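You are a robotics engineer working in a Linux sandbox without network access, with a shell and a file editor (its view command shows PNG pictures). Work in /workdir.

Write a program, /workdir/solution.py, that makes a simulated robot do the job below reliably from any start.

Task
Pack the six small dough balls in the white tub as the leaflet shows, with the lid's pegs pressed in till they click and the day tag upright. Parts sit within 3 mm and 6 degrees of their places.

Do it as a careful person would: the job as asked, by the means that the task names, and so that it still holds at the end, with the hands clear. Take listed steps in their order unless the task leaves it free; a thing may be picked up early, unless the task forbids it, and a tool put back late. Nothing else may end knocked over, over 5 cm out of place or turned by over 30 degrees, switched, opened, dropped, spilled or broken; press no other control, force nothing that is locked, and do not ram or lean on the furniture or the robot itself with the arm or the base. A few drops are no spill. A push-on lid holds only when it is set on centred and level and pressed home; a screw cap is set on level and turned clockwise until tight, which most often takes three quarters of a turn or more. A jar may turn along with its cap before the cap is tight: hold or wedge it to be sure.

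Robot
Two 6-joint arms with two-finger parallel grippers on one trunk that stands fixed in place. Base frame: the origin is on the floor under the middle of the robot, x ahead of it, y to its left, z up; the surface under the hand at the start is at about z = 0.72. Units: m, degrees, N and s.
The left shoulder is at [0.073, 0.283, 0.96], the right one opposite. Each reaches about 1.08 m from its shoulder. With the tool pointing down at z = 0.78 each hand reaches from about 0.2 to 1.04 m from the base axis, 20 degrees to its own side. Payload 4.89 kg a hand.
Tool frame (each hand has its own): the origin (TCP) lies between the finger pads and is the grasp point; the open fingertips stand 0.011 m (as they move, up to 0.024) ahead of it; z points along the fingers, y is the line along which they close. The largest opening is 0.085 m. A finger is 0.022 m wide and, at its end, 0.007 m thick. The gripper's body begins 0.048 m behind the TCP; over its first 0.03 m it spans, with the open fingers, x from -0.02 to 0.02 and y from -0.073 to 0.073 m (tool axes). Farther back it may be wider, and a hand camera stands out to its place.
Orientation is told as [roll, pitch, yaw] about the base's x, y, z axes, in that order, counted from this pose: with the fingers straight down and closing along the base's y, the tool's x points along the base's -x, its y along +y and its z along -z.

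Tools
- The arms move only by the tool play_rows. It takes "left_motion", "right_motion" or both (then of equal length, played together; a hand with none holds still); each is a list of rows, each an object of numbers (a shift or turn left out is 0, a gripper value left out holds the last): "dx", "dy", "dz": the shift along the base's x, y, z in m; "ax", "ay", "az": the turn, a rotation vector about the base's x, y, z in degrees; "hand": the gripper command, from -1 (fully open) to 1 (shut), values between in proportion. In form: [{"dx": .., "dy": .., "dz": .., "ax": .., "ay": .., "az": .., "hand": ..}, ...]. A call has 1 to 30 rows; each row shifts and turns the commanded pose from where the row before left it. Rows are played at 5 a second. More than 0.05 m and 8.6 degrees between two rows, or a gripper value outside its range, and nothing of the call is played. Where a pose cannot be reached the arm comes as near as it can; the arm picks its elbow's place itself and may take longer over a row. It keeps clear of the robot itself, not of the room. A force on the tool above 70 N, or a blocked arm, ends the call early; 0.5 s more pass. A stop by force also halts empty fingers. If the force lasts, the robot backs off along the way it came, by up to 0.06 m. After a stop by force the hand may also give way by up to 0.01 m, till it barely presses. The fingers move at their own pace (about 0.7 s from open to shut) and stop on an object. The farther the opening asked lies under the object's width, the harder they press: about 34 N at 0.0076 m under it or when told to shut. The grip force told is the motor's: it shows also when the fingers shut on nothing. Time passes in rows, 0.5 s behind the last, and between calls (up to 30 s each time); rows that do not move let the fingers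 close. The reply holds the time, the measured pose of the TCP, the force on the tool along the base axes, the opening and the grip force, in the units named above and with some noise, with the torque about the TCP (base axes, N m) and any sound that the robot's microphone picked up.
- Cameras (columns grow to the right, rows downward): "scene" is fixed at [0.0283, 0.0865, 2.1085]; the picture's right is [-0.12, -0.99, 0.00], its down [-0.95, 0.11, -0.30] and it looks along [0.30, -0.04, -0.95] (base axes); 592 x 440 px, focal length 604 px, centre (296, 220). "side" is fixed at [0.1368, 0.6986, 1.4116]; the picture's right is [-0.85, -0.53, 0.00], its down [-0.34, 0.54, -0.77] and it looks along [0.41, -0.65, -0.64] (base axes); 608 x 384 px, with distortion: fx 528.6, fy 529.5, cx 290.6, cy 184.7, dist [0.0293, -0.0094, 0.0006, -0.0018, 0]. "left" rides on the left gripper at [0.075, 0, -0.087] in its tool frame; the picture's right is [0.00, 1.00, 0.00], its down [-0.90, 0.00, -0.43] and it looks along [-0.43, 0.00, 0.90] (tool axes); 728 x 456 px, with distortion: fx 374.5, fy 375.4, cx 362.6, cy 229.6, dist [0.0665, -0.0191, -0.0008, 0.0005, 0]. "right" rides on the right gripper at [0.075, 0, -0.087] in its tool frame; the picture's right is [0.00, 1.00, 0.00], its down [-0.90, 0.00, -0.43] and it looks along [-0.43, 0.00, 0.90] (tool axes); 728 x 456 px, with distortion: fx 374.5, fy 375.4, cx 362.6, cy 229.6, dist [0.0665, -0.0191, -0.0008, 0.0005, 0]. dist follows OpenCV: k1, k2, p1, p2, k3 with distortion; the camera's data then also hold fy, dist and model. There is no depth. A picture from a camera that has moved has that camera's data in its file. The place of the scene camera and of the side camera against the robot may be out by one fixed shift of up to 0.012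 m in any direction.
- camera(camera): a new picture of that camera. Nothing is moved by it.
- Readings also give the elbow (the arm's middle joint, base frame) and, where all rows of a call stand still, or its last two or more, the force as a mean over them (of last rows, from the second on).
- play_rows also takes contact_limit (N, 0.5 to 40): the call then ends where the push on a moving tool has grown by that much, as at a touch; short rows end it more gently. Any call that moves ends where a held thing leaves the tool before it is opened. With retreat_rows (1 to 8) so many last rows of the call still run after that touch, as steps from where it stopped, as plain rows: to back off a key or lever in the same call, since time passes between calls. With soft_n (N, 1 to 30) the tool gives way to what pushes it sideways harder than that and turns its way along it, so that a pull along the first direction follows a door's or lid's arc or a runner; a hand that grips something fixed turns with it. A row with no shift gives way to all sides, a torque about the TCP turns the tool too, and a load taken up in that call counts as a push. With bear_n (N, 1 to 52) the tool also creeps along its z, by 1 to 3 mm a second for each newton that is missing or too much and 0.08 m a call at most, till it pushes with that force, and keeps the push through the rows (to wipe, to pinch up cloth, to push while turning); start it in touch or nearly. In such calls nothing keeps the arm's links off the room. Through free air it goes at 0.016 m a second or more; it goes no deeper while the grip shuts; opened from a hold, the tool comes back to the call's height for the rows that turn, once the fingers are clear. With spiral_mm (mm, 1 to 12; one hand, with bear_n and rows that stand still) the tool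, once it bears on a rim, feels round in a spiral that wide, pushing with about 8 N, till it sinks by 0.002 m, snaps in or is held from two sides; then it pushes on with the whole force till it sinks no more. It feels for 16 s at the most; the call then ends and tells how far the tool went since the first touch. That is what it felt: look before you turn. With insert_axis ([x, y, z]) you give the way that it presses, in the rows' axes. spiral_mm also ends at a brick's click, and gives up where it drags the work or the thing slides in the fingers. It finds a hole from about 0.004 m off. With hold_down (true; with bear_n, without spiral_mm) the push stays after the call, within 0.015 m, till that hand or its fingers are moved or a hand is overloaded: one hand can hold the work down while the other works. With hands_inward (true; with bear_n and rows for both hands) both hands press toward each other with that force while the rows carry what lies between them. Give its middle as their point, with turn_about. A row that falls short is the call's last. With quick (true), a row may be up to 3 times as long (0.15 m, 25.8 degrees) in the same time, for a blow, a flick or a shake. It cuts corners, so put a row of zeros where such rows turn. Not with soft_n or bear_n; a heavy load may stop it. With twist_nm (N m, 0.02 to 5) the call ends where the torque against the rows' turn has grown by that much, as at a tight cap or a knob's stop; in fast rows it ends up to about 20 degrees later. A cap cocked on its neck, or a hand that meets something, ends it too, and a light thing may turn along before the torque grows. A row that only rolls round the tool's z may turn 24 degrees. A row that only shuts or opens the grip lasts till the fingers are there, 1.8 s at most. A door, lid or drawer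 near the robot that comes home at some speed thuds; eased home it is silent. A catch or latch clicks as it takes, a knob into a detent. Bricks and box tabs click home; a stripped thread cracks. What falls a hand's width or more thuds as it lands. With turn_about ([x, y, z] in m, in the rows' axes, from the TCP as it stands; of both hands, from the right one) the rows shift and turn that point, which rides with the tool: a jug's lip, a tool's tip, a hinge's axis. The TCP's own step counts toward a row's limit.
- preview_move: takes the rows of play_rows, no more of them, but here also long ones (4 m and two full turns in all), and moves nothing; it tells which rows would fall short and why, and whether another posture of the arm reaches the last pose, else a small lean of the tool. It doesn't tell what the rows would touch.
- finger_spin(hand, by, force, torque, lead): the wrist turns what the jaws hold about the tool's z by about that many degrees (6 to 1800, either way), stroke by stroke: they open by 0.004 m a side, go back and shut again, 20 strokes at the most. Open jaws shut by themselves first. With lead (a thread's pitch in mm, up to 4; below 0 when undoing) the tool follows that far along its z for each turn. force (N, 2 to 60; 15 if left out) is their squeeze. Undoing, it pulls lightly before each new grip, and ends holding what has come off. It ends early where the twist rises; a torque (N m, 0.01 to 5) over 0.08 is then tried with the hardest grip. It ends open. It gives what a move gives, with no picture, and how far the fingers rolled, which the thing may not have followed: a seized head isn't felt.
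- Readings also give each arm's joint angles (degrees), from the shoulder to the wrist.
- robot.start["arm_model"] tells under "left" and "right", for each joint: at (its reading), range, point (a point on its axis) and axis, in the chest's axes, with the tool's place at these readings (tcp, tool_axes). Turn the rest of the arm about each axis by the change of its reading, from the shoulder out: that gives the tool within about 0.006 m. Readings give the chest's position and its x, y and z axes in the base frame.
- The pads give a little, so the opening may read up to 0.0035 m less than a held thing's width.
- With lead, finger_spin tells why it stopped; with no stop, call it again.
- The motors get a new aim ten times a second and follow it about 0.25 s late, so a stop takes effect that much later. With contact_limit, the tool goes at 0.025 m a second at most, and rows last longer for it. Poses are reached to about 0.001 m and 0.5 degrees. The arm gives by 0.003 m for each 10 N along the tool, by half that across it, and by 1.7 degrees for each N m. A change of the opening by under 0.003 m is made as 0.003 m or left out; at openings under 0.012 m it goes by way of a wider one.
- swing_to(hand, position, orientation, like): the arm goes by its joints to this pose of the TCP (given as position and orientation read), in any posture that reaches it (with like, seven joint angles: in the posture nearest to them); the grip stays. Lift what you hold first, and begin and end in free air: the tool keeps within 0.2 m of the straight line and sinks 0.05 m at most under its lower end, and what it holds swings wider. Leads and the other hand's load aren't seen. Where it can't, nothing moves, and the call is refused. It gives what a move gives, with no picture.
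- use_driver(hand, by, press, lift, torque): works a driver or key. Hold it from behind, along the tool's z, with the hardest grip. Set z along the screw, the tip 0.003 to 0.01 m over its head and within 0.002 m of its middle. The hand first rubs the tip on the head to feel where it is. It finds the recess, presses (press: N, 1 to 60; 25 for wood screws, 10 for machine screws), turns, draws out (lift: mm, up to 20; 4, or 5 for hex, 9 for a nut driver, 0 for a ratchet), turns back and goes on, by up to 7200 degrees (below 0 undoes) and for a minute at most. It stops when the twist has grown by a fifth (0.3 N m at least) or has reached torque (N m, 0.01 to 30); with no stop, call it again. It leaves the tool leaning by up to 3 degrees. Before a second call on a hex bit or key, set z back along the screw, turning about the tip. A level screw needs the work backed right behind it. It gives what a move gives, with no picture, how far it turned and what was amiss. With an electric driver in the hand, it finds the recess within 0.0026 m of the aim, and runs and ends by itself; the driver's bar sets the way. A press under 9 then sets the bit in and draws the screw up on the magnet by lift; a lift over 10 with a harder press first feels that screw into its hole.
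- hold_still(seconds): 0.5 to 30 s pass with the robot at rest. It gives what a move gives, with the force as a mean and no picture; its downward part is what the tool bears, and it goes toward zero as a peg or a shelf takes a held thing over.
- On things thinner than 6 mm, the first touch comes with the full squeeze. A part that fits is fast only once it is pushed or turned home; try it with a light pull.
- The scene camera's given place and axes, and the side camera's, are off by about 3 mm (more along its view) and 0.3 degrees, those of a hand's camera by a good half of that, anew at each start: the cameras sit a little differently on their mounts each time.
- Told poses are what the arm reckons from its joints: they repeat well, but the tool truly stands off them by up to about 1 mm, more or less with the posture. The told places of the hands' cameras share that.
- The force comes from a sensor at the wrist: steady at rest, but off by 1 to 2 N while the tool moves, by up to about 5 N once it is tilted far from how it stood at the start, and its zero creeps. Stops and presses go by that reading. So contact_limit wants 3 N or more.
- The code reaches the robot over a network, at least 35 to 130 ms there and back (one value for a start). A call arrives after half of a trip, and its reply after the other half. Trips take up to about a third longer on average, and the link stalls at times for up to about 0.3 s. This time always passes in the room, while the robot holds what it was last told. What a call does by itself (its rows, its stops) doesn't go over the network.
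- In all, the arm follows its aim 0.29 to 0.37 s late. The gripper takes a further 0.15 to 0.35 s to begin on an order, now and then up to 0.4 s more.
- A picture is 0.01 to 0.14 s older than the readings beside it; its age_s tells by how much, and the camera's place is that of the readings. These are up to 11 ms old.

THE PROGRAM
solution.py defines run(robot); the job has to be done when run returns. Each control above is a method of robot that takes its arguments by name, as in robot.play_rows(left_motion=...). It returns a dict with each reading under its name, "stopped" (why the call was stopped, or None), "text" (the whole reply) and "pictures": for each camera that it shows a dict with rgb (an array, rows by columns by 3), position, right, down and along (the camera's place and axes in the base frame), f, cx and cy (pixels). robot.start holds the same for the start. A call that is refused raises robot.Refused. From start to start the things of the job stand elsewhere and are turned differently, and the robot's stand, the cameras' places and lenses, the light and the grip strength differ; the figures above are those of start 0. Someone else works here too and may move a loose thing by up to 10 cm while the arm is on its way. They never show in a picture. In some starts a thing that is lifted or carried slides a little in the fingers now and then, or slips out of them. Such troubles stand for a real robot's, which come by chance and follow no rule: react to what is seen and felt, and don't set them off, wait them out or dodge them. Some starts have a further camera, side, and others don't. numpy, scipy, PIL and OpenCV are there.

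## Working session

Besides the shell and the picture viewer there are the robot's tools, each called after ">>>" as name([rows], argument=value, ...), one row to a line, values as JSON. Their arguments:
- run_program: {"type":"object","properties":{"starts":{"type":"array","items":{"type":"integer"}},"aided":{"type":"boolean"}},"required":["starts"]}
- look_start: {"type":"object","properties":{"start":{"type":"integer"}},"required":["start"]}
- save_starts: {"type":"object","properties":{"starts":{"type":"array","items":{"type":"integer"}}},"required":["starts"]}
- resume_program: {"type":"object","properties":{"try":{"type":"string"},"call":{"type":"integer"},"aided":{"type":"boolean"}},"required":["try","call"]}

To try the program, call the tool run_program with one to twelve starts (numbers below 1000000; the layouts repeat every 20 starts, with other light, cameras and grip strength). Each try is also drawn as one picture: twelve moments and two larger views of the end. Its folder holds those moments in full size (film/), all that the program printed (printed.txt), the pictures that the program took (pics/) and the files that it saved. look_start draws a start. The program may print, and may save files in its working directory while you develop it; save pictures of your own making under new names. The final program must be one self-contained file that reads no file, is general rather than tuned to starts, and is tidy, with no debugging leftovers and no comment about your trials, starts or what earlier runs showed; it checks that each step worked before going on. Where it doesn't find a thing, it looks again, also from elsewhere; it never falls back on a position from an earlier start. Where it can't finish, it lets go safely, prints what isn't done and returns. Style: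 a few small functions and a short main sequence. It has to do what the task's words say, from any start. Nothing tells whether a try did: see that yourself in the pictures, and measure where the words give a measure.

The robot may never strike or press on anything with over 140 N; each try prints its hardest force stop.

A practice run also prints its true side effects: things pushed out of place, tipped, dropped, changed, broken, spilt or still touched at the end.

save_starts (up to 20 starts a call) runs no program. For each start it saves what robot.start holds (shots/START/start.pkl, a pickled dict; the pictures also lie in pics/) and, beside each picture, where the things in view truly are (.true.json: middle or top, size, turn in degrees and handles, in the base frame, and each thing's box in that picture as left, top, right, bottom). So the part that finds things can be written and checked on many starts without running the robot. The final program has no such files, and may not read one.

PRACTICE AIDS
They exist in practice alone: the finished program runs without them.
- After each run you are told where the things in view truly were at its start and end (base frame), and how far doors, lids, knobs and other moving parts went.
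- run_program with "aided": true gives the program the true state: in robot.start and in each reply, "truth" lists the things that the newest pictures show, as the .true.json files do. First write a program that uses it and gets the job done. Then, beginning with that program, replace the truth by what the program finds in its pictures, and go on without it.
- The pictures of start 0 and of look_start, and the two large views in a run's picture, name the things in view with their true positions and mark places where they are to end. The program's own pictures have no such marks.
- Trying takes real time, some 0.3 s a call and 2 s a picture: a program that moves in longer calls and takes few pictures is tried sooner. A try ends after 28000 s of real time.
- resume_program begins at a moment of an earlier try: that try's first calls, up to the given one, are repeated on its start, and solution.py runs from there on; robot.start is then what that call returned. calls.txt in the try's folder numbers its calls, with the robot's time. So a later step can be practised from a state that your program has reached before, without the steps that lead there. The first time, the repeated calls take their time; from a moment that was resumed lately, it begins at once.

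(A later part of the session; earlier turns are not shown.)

>>> run_program(starts=[2,9,10,6], aided=true)

```text
start 2: the program ran to its end; ended at 446 s after 306 calls; force stops 0; side effects: none; picture: runs/011_start2/film.png
truly, at the start (base frame, m): white dough tub middle [0.465, -0.004, 0.746], turned -86.0 degrees; long divider middle [0.332, 0.014, 0.743], turned -86.0 degrees; short divider middle [0.296, 0.012, 0.743], turned -86.0 degrees; short divider middle [0.261, 0.01, 0.743], turned -86.0 degrees; small dough ball middle [0.275, 0.29, 0.741], turned 122.0 degrees; small dough ball middle [0.317, 0.222, 0.741], turned 172.0 degrees; small dough ball middle [0.343, 0.332, 0.741], turned -138.0 degrees; small dough ball middle [0.385, 0.264, 0.741], turned -88.0 degrees; small dough ball middle [0.411, 0.374, 0.741], turned -38.0 degrees; small dough ball middle [0.453, 0.306, 0.741], turned 12.0 degrees; blue tub lid middle [0.434, -0.247, 0.736], turned -3.0 degrees; yellow day tag middle [0.239, -0.233, 0.748], turned -87.0 degrees; red locking peg middle [0.234, -0.136, 0.741], turned 93.0 degrees; red locking peg middle [0.236, -0.179, 0.741], turned 93.0 degrees; leaflet middle [0.733, 0.096, 0.841], turned -97.0 degrees; oiled steel tray middle [0.364, 0.298, 0.724], turned -58.0 degrees
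truly, at the end (base frame, m): white dough tub middle [0.463, -0.006, 0.746], turned -86.0 degrees; long divider middle [0.472, -0.005, 0.741], turned -86.0 degrees; short divider middle [0.474, -0.041, 0.741], turned -176.0 degrees; short divider middle [0.47, 0.03, 0.741], turned -176.0 degrees; small dough ball middle [0.275, 0.29, 0.741], turned 122.0 degrees; small dough ball middle [0.514, -0.075, 0.741], turned 141.0 degrees; small dough ball middle [0.343, 0.332, 0.741], turned -138.0 degrees; small dough ball middle [0.385, 0.264, 0.741], turned -88.0 degrees; small dough ball middle [0.411, 0.374, 0.741], turned -38.0 degrees; small dough ball middle [0.453, 0.306, 0.741], turned 12.0 degrees; blue tub lid middle [0.434, -0.247, 0.736], turned -3.0 degrees; yellow day tag middle [0.239, -0.233, 0.748], turned -87.0 degrees; red locking peg middle [0.234, -0.136, 0.741], turned 93.0 degrees; red locking peg middle [0.236, -0.179, 0.741], turned 93.0 degrees; brown takeaway box back wall middle [0.49, -0.588, 0.721], turned to -0.0 degrees (shut 90.0, open 0.0); brown takeaway box left back ear middle [0.367, -0.589, 0.721], turned to 0.0 degrees (shut 90.0, open 0.0)
truly, parts that move: brown takeaway box back wall turns from 90 (shut) to 0 (open) degrees: -0 at the start, -0 to -0 on the way, -0 at the end; brown takeaway box left back ear turns from 90 (shut) to 0 (open) degrees: 0 at the start, 0 to 0 on the way, 0 at the end
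short divider: it is not between the fingers; looking again
Stopped: no hand can get at the dough ball. Not in place: dough ball, dough ball, dough ball, dough ball, dough ball, lid, peg, peg, day tag

start 9: the program ran to its end; ended at 768 s after 479 calls; force stops 0; side effects: none; picture: runs/011_start9/film.png
truly, at the start (base frame, m): white dough tub middle [0.446, -0.13, 0.746], turned -86.0 degrees; long divider middle [0.317, -0.134, 0.743], turned -86.0 degrees; short divider middle [0.281, -0.136, 0.743], turned -86.0 degrees; short divider middle [0.245, -0.139, 0.743], turned -86.0 degrees; small dough ball middle [0.305, 0.174, 0.741], turned 104.0 degrees; small dough ball middle [0.325, 0.096, 0.741], turned 154.0 degrees; small dough ball middle [0.383, 0.193, 0.741], turned -156.0 degrees; small dough ball middle [0.402, 0.115, 0.741], turned -106.0 degrees; small dough ball middle [0.461, 0.212, 0.741], turned -56.0 degrees; small dough ball middle [0.48, 0.134, 0.741], turned -6.0 degrees; blue tub lid middle [0.447, -0.386, 0.736], turned -2.0 degrees; yellow day tag middle [0.238, -0.379, 0.748], turned -96.0 degrees; red locking peg middle [0.248, -0.282, 0.741], turned 84.0 degrees; red locking peg middle [0.243, -0.325, 0.741], turned 84.0 degrees; oiled steel tray middle [0.393, 0.154, 0.724], turned -76.0 degrees; leaflet middle [0.731, -0.13, 0.841], turned -85.0 degrees
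truly, at the end (base frame, m): white dough tub middle [0.441, -0.131, 0.746], turned -85.0 degrees; long divider middle [0.45, -0.13, 0.741], turned -85.0 degrees; short divider middle [0.454, -0.166, 0.741], turned -175.0 degrees; short divider middle [0.447, -0.094, 0.741], turned -174.0 degrees; small dough ball middle [0.414, -0.133, 0.741], turned 89.0 degrees; small dough ball middle [0.488, -0.126, 0.741], turned 155.0 degrees; small dough ball middle [0.399, -0.075, 0.748], turned 168.0 degrees; small dough ball middle [0.42, -0.205, 0.741], turned -121.0 degrees; small dough ball middle [0.481, -0.055, 0.741], turned -85.0 degrees; small dough ball middle [0.495, -0.198, 0.741], turned -22.0 degrees; blue tub lid middle [0.447, -0.386, 0.736], turned -2.0 degrees; yellow day tag middle [0.238, -0.379, 0.748], turned -96.0 degrees; red locking peg middle [0.248, -0.282, 0.741], turned 84.0 degrees; red locking peg middle [0.243, -0.325, 0.741], turned 84.0 degrees; red seal ring middle [0.495, 0.575, 0.724], turned 90.0 degrees; brown takeaway box left lid wing middle [0.378, -0.632, 0.721], turned to 0.0 degrees (shut 90.0, open 0.0)
truly, parts that move: brown takeaway box left lid wing turns from 90 (shut) to 0 (open) degrees: 0 at the start, 0 to 0 on the way, 0 at the end; brown takeaway box lid turns from 90 (shut) to 0 (open) degrees: 0 at the start, 0 to 0 on the way, 0 at the end
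dough ball: it is not between the fingers; looking again
Stopped: no hand can get at the dough ball. Not in place: dough ball, dough ball, lid, peg, peg, day tag

start 10: the program ran to its end; ended at 454 s after 276 calls; force stops 0; side effects: none; picture: runs/011_start10/film.png
truly, at the start (base frame, m): white dough tub middle [0.45, 0.014, 0.746], turned -90.0 degrees; long divider middle [0.321, 0.037, 0.743], turned -81.0 degrees; short divider middle [0.285, 0.031, 0.743], turned -81.0 degrees; short divider middle [0.25, 0.025, 0.743], turned -81.0 degrees; small dough ball middle [0.36, 0.368, 0.741], turned 72.0 degrees; small dough ball middle [0.335, 0.292, 0.741], turned 122.0 degrees; small dough ball middle [0.436, 0.343, 0.741], turned 172.0 degrees; small dough ball middle [0.411, 0.267, 0.741], turned -138.0 degrees; small dough ball middle [0.512, 0.319, 0.741], turned -88.0 degrees; small dough ball middle [0.487, 0.243, 0.741], turned -38.0 degrees; blue tub lid middle [0.44, -0.223, 0.736], turned 0.0 degrees; yellow day tag middle [0.237, -0.236, 0.748], turned -87.0 degrees; red locking peg middle [0.233, -0.139, 0.741], turned 93.0 degrees; red locking peg middle [0.235, -0.182, 0.741], turned 93.0 degrees; oiled steel tray middle [0.424, 0.305, 0.724], turned -108.0 degrees; leaflet middle [0.739, 0.011, 0.841], turned -94.0 degrees
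truly, at the end (base frame, m): white dough tub middle [0.448, 0.014, 0.746], turned -90.0 degrees; long divider middle [0.457, 0.014, 0.741], turned -90.0 degrees; short divider middle [0.457, -0.022, 0.741], turned 180.0 degrees; short divider middle [0.457, 0.05, 0.741], turned 180.0 degrees; small dough ball middle [0.36, 0.368, 0.741], turned 72.0 degrees; small dough ball middle [0.335, 0.292, 0.741], turned 122.0 degrees; small dough ball middle [0.419, -0.058, 0.741], turned 112.0 degrees; small dough ball middle [0.411, 0.267, 0.741], turned -138.0 degrees; small dough ball middle [0.493, -0.059, 0.741], turned -133.0 degrees; small dough ball middle [0.494, 0.014, 0.741], turned -84.0 degrees; blue tub lid middle [0.44, -0.223, 0.736], turned 0.0 degrees; yellow day tag middle [0.237, -0.236, 0.748], turned -87.0 degrees; red locking peg middle [0.233, -0.139, 0.741], turned 93.0 degrees; red locking peg middle [0.235, -0.182, 0.741], turned 93.0 degrees; brown takeaway box back wall middle [0.49, -0.588, 0.721], turned to -0.0 degrees (shut 90.0, open 0.0); brown takeaway box left back ear middle [0.367, -0.589, 0.721], turned to 0.0 degrees (shut 90.0, open 0.0)
truly, parts that move: brown takeaway box back wall turns from 90 (shut) to 0 (open) degrees: -0 at the start, -0 to -0 on the way, -0 at the end; brown takeaway box left back ear turns from 90 (shut) to 0 (open) degrees: 0 at the start, 0 to 0 on the way, 0 at the end
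Stopped: no hand can get at the dough ball. Not in place: dough ball, dough ball, dough ball, dough ball, lid, peg, peg, day tag

start 6: the program ran to its end; ended at 748 s after 462 calls; force stops 0; side effects: db tub on the floor; picture: runs/011_start6/film.png
truly, at the start (base frame, m): white dough tub middle [0.623, -0.054, 0.746], turned -86.0 degrees; long divider middle [0.469, -0.077, 0.743], turned -81.0 degrees; short divider middle [0.433, -0.083, 0.743], turned -81.0 degrees; short divider middle [0.398, -0.088, 0.743], turned -81.0 degrees; small dough ball middle [0.498, 0.272, 0.741], turned 86.0 degrees; small dough ball middle [0.492, 0.193, 0.741], turned 136.0 degrees; small dough ball middle [0.578, 0.267, 0.741], turned -174.0 degrees; small dough ball middle [0.572, 0.187, 0.741], turned -124.0 degrees; small dough ball middle [0.657, 0.261, 0.741], turned -74.0 degrees; small dough ball middle [0.652, 0.182, 0.741], turned -24.0 degrees; blue tub lid middle [0.587, -0.295, 0.736], turned 2.0 degrees; yellow day tag middle [0.393, -0.327, 0.748], turned -88.0 degrees; red locking peg middle [0.389, -0.23, 0.741], turned 92.0 degrees; red locking peg middle [0.391, -0.273, 0.741], turned 92.0 degrees; leaflet middle [0.887, -0.121, 0.841], turned -94.0 degrees; brown takeaway box lid flap middle [0.64, -0.437, 0.721], turned to 0.0 degrees (shut 90.0, open 0.0)
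truly, at the end (base frame, m): white dough tub middle [-0.057, -0.429, 0.041], turned -44.0 degrees; long divider middle [-0.071, -0.459, 0.017], turned -78.0 degrees; short divider middle [-0.063, -0.495, 0.017], turned 20.0 degrees; short divider middle [0.629, -0.078, 0.722], turned 176.0 degrees; small dough ball middle [0.498, 0.272, 0.741], turned 86.0 degrees; small dough ball middle [0.492, 0.193, 0.741], turned 136.0 degrees; small dough ball middle [0.578, 0.267, 0.741], turned -174.0 degrees; small dough ball middle [0.572, 0.187, 0.741], turned -124.0 degrees; small dough ball middle [0.657, 0.261, 0.741], turned -74.0 degrees; small dough ball middle [0.652, 0.182, 0.741], turned -24.0 degrees; blue tub lid middle [0.587, -0.295, 0.736], turned 2.0 degrees; yellow day tag middle [0.393, -0.327, 0.748], turned -88.0 degrees; red locking peg middle [0.389, -0.23, 0.741], turned 92.0 degrees; red locking peg middle [0.391, -0.273, 0.741], turned 92.0 degrees; brown takeaway box left back ear middle [0.517, -0.639, 0.721], turned to 0.0 degrees (shut 90.0, open 0.0); brown takeaway box left lid wing middle [0.528, -0.532, 0.721], turned to 0.0 degrees (shut 90.0, open 0.0)
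truly, parts that move: brown takeaway box lid flap turns from 90 (shut) to 0 (open) degrees: 0 at the start, 0 to 0 on the way, 0 at the end; brown takeaway box left back ear turns from 90 (shut) to 0 (open) degrees: 0 at the start, 0 to 0 on the way, 0 at the end; brown takeaway box left lid wing turns from 90 (shut) to 0 (open) degrees: 0 at the start, 0 to 0 on the way, 0 at the end; brown takeaway box lid turns from 90 (shut) to 0 (open) degrees: 0 at the start, 0 to 0 on the way, 0 at the end
short divider: it doesn't go in; looking again
short divider: the tub is not to be seen; looking again
Stopped: no hand can get at the short divider. Not in place: short divider, dough ball, dough ball, dough ball, dough ball, dough ball, dough ball, lid, peg, peg, day tag
```

```bash
ls /workdir/runs
```

```text
002_start0
003_start0
004_start0
005_start0
006_start0
007_start1
007_start2
008_start9
009_start2
009_start9
010_start2
011_start10
011_start2
011_start6
011_start9
```

```bash
cd /workdir; wc -l src/*.py; cat src/1_shapes.py src/3_arm.py
```

```text
  154 src/1_shapes.py
  305 src/2_vision.py
  116 src/3_arm.py
  570 src/4_job.py
   37 src/5_debug.py
 1182 total
"""Pack the dough tub as its leaflet shows: dividers, balls, lid, pegs, day tag.

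Lengths are in mm and angles in degrees; a pose is a 4 x 4 matrix in the base frame.
A hand's frame has its origin at the TCP, the fingers along -z, closing along y, and
the camera on its -x side. A part's frame has its origin under its middle, x along it.
"""
import functools
import itertools
from collections import namedtuple

import cv2
import numpy as np
from scipy.ndimage import map_coordinates
from scipy.optimize import least_squares
from scipy.spatial.transform import Rotation

TABLE = 720.0
X, Y, Z, YAW, PITCH, ROLL = range(6)
inv = np.linalg.inv
norm = np.linalg.norm


class Failed(Exception):
    """A step could not be done."""


# ---------------------------------------------------------------- geometry

def pose(x=0, y=0, z=0, yaw=0, pitch=0, roll=0):
    T = np.eye(4)
    T[:3, :3] = Rotation.from_euler("xyz", [roll, pitch, yaw], degrees=True).as_matrix()
    T[:3, 3] = x, y, z
    return T


def numbers(T):
    """x, y, z, yaw, pitch and roll of a pose."""
    return np.r_[T[:3, 3], Rotation.from_matrix(T[:3, :3]).as_euler("xyz", degrees=True)[::-1]]


def turn_of(T):
    return Rotation.from_matrix(T[:3, :3]).as_rotvec(degrees=True)


def yaw_of(T):
    return np.degrees(np.arctan2(T[1, 0], T[0, 0]))


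def tilt_of(T):
    return np.degrees(np.arccos(np.clip(T[2, 2], -1, 1)))


def put(T, points):
    return points @ T[:3, :3].T + T[:3, 3]


def raised(T, by):
    return pose(z=by) @ T


def apart(A, B):
    """Level distance between two poses."""
    return norm(A[:2, 3] - B[:2, 3])


def wrap(angle, period=360):
    return (angle + period / 2) % period - period / 2


def above(heights, points):
    """How far points are above a map of heights, which has a cell a mm, for x from 0 and y from -900."""
    x, y = np.moveaxis(np.clip(points[..., :2].round() + (0, 900), 0, np.array(heights.shape) - 1).astype(int), -1, 0)
    return points[..., 2] - heights[x, y]


def box(x, y, z, bevel=0):
    """Corner points of a box; each side is a (from, to) pair or a half width."""
    sides = [s if isinstance(s, tuple) else (-s, s) for s in (x, y, z)]
    corners = np.array(list(itertools.product(*[(a + bevel, b - bevel) for a, b in sides])), float)
    ways = np.array([w for w in itertools.product((-1, 0, 1), repeat=3) if any(w)])
    return np.unique((corners[:, None] + bevel * ways / norm(ways, axis=1)[:, None]).reshape(-1, 3), axis=0)


def rings(*radius_height, x=0):
    """Points of a body that is round about an upright axis."""
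    a = np.linspace(0, 2 * np.pi, 36, endpoint=False)
    return np.vstack([np.c_[x + r * np.cos(a), r * np.sin(a), np.full(36, z)] for r, z in radius_height])


# ---------------------------------------------------------------- the parts

# weights: the mix of red, green and blue in which the part stands out from what is round it.
# hue: its middle and spread. pale: whether glare takes the colour away.
Colour = namedtuple("Colour", "weights hue saturation pale")
WHITE = Colour((1 / 3, 1 / 3, 1 / 3), (0, 180), (0, 70), True)
CREAM = Colour((1, 0, -1), (23, 12), (30, 175), True)
BLUE = Colour((-1, 0, 1), (108, 14), (95, 255), False)
RED = Colour((1, -1, 0), (0, 9), (120, 255), False)
YELLOW = Colour((0, 1, -1), (26, 7), (120, 255), False)

# solids and holes: convex sets of points. period: the turn after which it looks the same.
# marks: points (notches, print) that lack its colour and so tell which way is up.
# sunk: the height up to which a socket hides it.
Shape = namedtuple("Shape", "name colour solids holes period marks sunk", defaults=((), 180, None, -1))
POCKET_Y, HOLE_X = -88.3, 124
POCKET = box(23.4, (POCKET_Y - 5.6, POCKET_Y + 5.6), (25, 25))
TUB = Shape("tub", WHITE, [box(111, 76, (52, 52)), box(136, 16, (52, 52)), POCKET],
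            [rings((4.5, 52), x=x) for x in (-HOLE_X, HOLE_X)], 360)
LONG = Shape("long divider", BLUE, [box(x, 2, z, 0.5) for x, z in [
    (106.5, (0, 17)), (33.2, (0, 34)), ((38.8, 106.5), (0, 34)), ((-106.5, -38.8), (0, 34))]],
    marks=np.array([(x, 0, z) for x in (-36, 36) for z in range(22, 33, 2)]))
SHORT = Shape("short divider", BLUE, [box(x, 2, z, 0.5) for x, z in [
    (71.5, (17, 34)), ((2.6, 71.5), (0, 34)), ((-71.5, -2.6), (0, 34))]],
    marks=np.array([(0, 0, z) for z in range(2, 13, 2)]))
BALL = Shape("dough ball", CREAM, [rings(*[(26 * np.sin(a), 17 - 17 * np.cos(a))
                                           for a in np.linspace(0, np.pi, 19)])], period=0)
LID = Shape("lid", BLUE, [box(111, 76, (7, 11), 1), box(136, 16, (7, 11)), box(35, 8, (11, 32), 1)])
PEG = Shape("peg", RED, [rings((9, 16), (9, 30.5), (8, 31.5)), rings((3, 0), (4.2, 2), (4.2, 16))], period=0)
TAG = Shape("day tag", YELLOW, [box(20, 2, (0, 46), 0.7)],
            marks=np.array([(x, 0, z) for x in range(-15, 16, 2) for z in range(28, 37, 2)]))


def bounds(shape):
    """The middle and the size of the box round a part."""
    points = np.vstack(shape.solids)
    return (points.min(0) + points.max(0)) / 2, np.ptp(points, axis=0)


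def middle(shape, T):
    return put(T, bounds(shape)[0])


def fingertip(gap):
    """How far the fingertips stand ahead of the TCP at an opening."""
    return 24.4 - 13.4 * (gap / 85) ** 3


def gripper(gap):
    """The fingers and their links as convex solids in the hand's frame."""
    tip, h = -fingertip(gap), gap / 2
    solids = [box(11, (h, h + 7), (tip, tip + 38)), box(8, (h, h + 13), (tip + 6, tip + 38)),
              np.vstack([box(15, (h, h + 14), (tip + 39, tip + 39)),
                         box(12, (h + 32, h + 32), (tip + 44, tip + 44)), box(20, (6, 73), (60, 70))])]
    return solids + [s * (1, -1, 1) for s in solids]


@functools.cache
def gripper_points(gap):
    """Points along the edges of the fingers, the gripper's body and its camera."""
    solids = gripper(gap) + [box(40, 40, (80, 250)), box((-100, -40), 22, (75, 110))]
    return np.vstack([np.linspace(a, b, int(norm(a - b) / 3) + 2) for solid in solids
                      for a, b in itertools.combinations(solid, 2) if (a != b).sum() < 3 or len(solid) > 8])


# ---------------------------------------------------------------- moving

def rows_along(poses, step, turn):
    """Rows that lead straight from pose to pose."""
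    path = poses[:1]
    for a, b in zip(map(numbers, poses), map(numbers, poses[1:])):
        count = int(max(norm(b[:3] - a[:3]) / step, abs(b[3:] - a[3:]).sum() / turn)) + 1
        path += [pose(*p) for p in np.linspace(a, b, count + 1)[1:]]
    return [dict(zip(("dx", "dy", "dz", "ax", "ay", "az"), np.r_[(Q - P)[:3, 3] / 1000, turn_of(Q @ inv(P))].tolist()))
            for P, Q in zip(path, path[1:])]


def route(start, goal):
    """The corners of a way to the goal that leads over everything on the table."""
    level = max(TABLE + 130, min(start[2, 3], goal[2, 3]))
    return [raised(T, level - T[2, 3]) for T in (start, goal) if T[2, 3] < level - 1] + [goal]


# What a hand holds: the part, the grip, the part's pose in the hand, and where it can be set down again.
Load = namedtuple("Load", "part grip held origin")


class Arm:
    """One arm, its gripper and its camera. reply, the robot's latest, is shared with the other arm."""

    def __init__(self, robot, side, reply):
        self.robot, self.side, self.sign, self.reply = robot, side, 1 if side == "left" else -1, reply
        self.home = pose(430, 600 * self.sign, 1050)
        self.mount = inv(self.pose) @ camera_pose(robot.start["pictures"][side])
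        self.fix, self.gains = np.eye(4), 1
        self.opening, self.load = 85, None

    def reading(self, name):
        return np.array(self.reply[f"{self.side}_{name}"])

    @property
    def pose(self):
        return pose(*self.reading("position") * 1000, *self.reading("orientation")[::-1])

    @property
    def gap(self):
        return float(self.reading("finger_gap")) * 1000

    def play(self, rows, **options):
        """Play rows. Tells whether they ran to their end."""
        self.reply.update(self.robot.play_rows(**{f"{self.side}_motion": rows}, **options))
        if self.reply["stopped"] or "heard" in self.reply["text"] or "out of reach" in self.reply["text"]: log("    !", self.side, str(self.reply["stopped"])[11:70], [l[:100] for l in self.reply["text"].split("\n") if "heard" in l or "reach" in l], six(self.pose), self.reading("force"), round(self.gap, 1))  #D
        return not self.reply["stopped"] and "out of reach" not in self.reply["text"]

    def move(self, *goals, step=35, **options):
        """Go straight through these poses. Tells whether the hand arrived."""
        rows = rows_along([self.pose, *goals], step, 8) + [{}]
        return all(self.play(rows[i:i + 30], **options) for i in range(0, len(rows), 30))

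    def go(self, *goals, step=35):
        arrived = self.move(*goals, step=step)
        self.check_hold()
        if not arrived:
            raise Failed(f"the {self.side} arm was stopped on its way")

    def travel(self, goal):
        self.go(*route(self.pose, goal))

    def feel(self, way, touch):
        """Go through poses, the first in free air, till the force touch is felt. Returns the distance left."""
        self.go(way[0], step=12)
        self.move(*way, step=3, contact_limit=touch)
        log("    felt", six(self.pose), (self.pose - way[-1])[:3, 3].round(1), self.reading("force"))  #D
        self.check_hold()
        return norm((self.pose - way[-1])[:3, 3])

    def strain(self, T):
        """How awkward a hand pose is for this arm."""
        x, y = put(T, np.array([0, 0, 250]))[:2] - (73, 283 * self.sign)
        twist = abs(yaw_of(T) - np.degrees(np.arctan2(y, x)))
        return tilt_of(T) + 0.1 * twist + 3 * max(twist - 145, 0) + 0.5 * max(270 - np.hypot(x, y), 0)

    def reaches(self, poses):
        path = [self.pose]
        for goal in poses:
            path += route(path[-1], goal)
        text = self.robot.preview_move(**{f"{self.side}_motion": rows_along(path, 500, 90)})["text"]
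        if "fall short" in text: log("    no reach", self.side, [six(p, 0) for p in poses], text[28:110])  #D
        return "fall short" not in text

    def park(self):
        if apart(self.pose, self.home) > 10:
            self.move(raised(self.pose, np.clip(self.home[2, 3] - self.pose[2, 3], 0, 120)))
            self.move(self.home)

    def grip(self, opening):
        if opening != self.opening:
            self.opening = opening
            rows = [{"hand": float(np.clip(1 - opening / 42.65, -1, 1))}, {}, {}]
            if not self.play(rows):
                self.play(rows)

    def holds(self):
        return self.gap > 2 and self.reading("grip_force") > 0.8

    def check_hold(self):
        if self.load and not (self.holds() and abs(self.gap - self.load.grip.width) < 3 + 0.05 * self.gap):
            raise Failed("it is not between the fingers")

    def look(self, at_load=False):
        """A picture, with the fingers and, unless it is looked at, their load left out."""
        reply = self.robot.camera(camera=self.side)
        view = View(reply["pictures"][self.side], self.fix, self.gains)
        note(view, reply, self)  #D
        view.hand = view.told @ inv(self.mount)
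        view.hide(gripper(self.gap), view.hand, margin=7)
        if self.load and not at_load:
            view.hide(self.load.part.shape.solids, view.hand @ self.load.held, margin=8)
        return view
```

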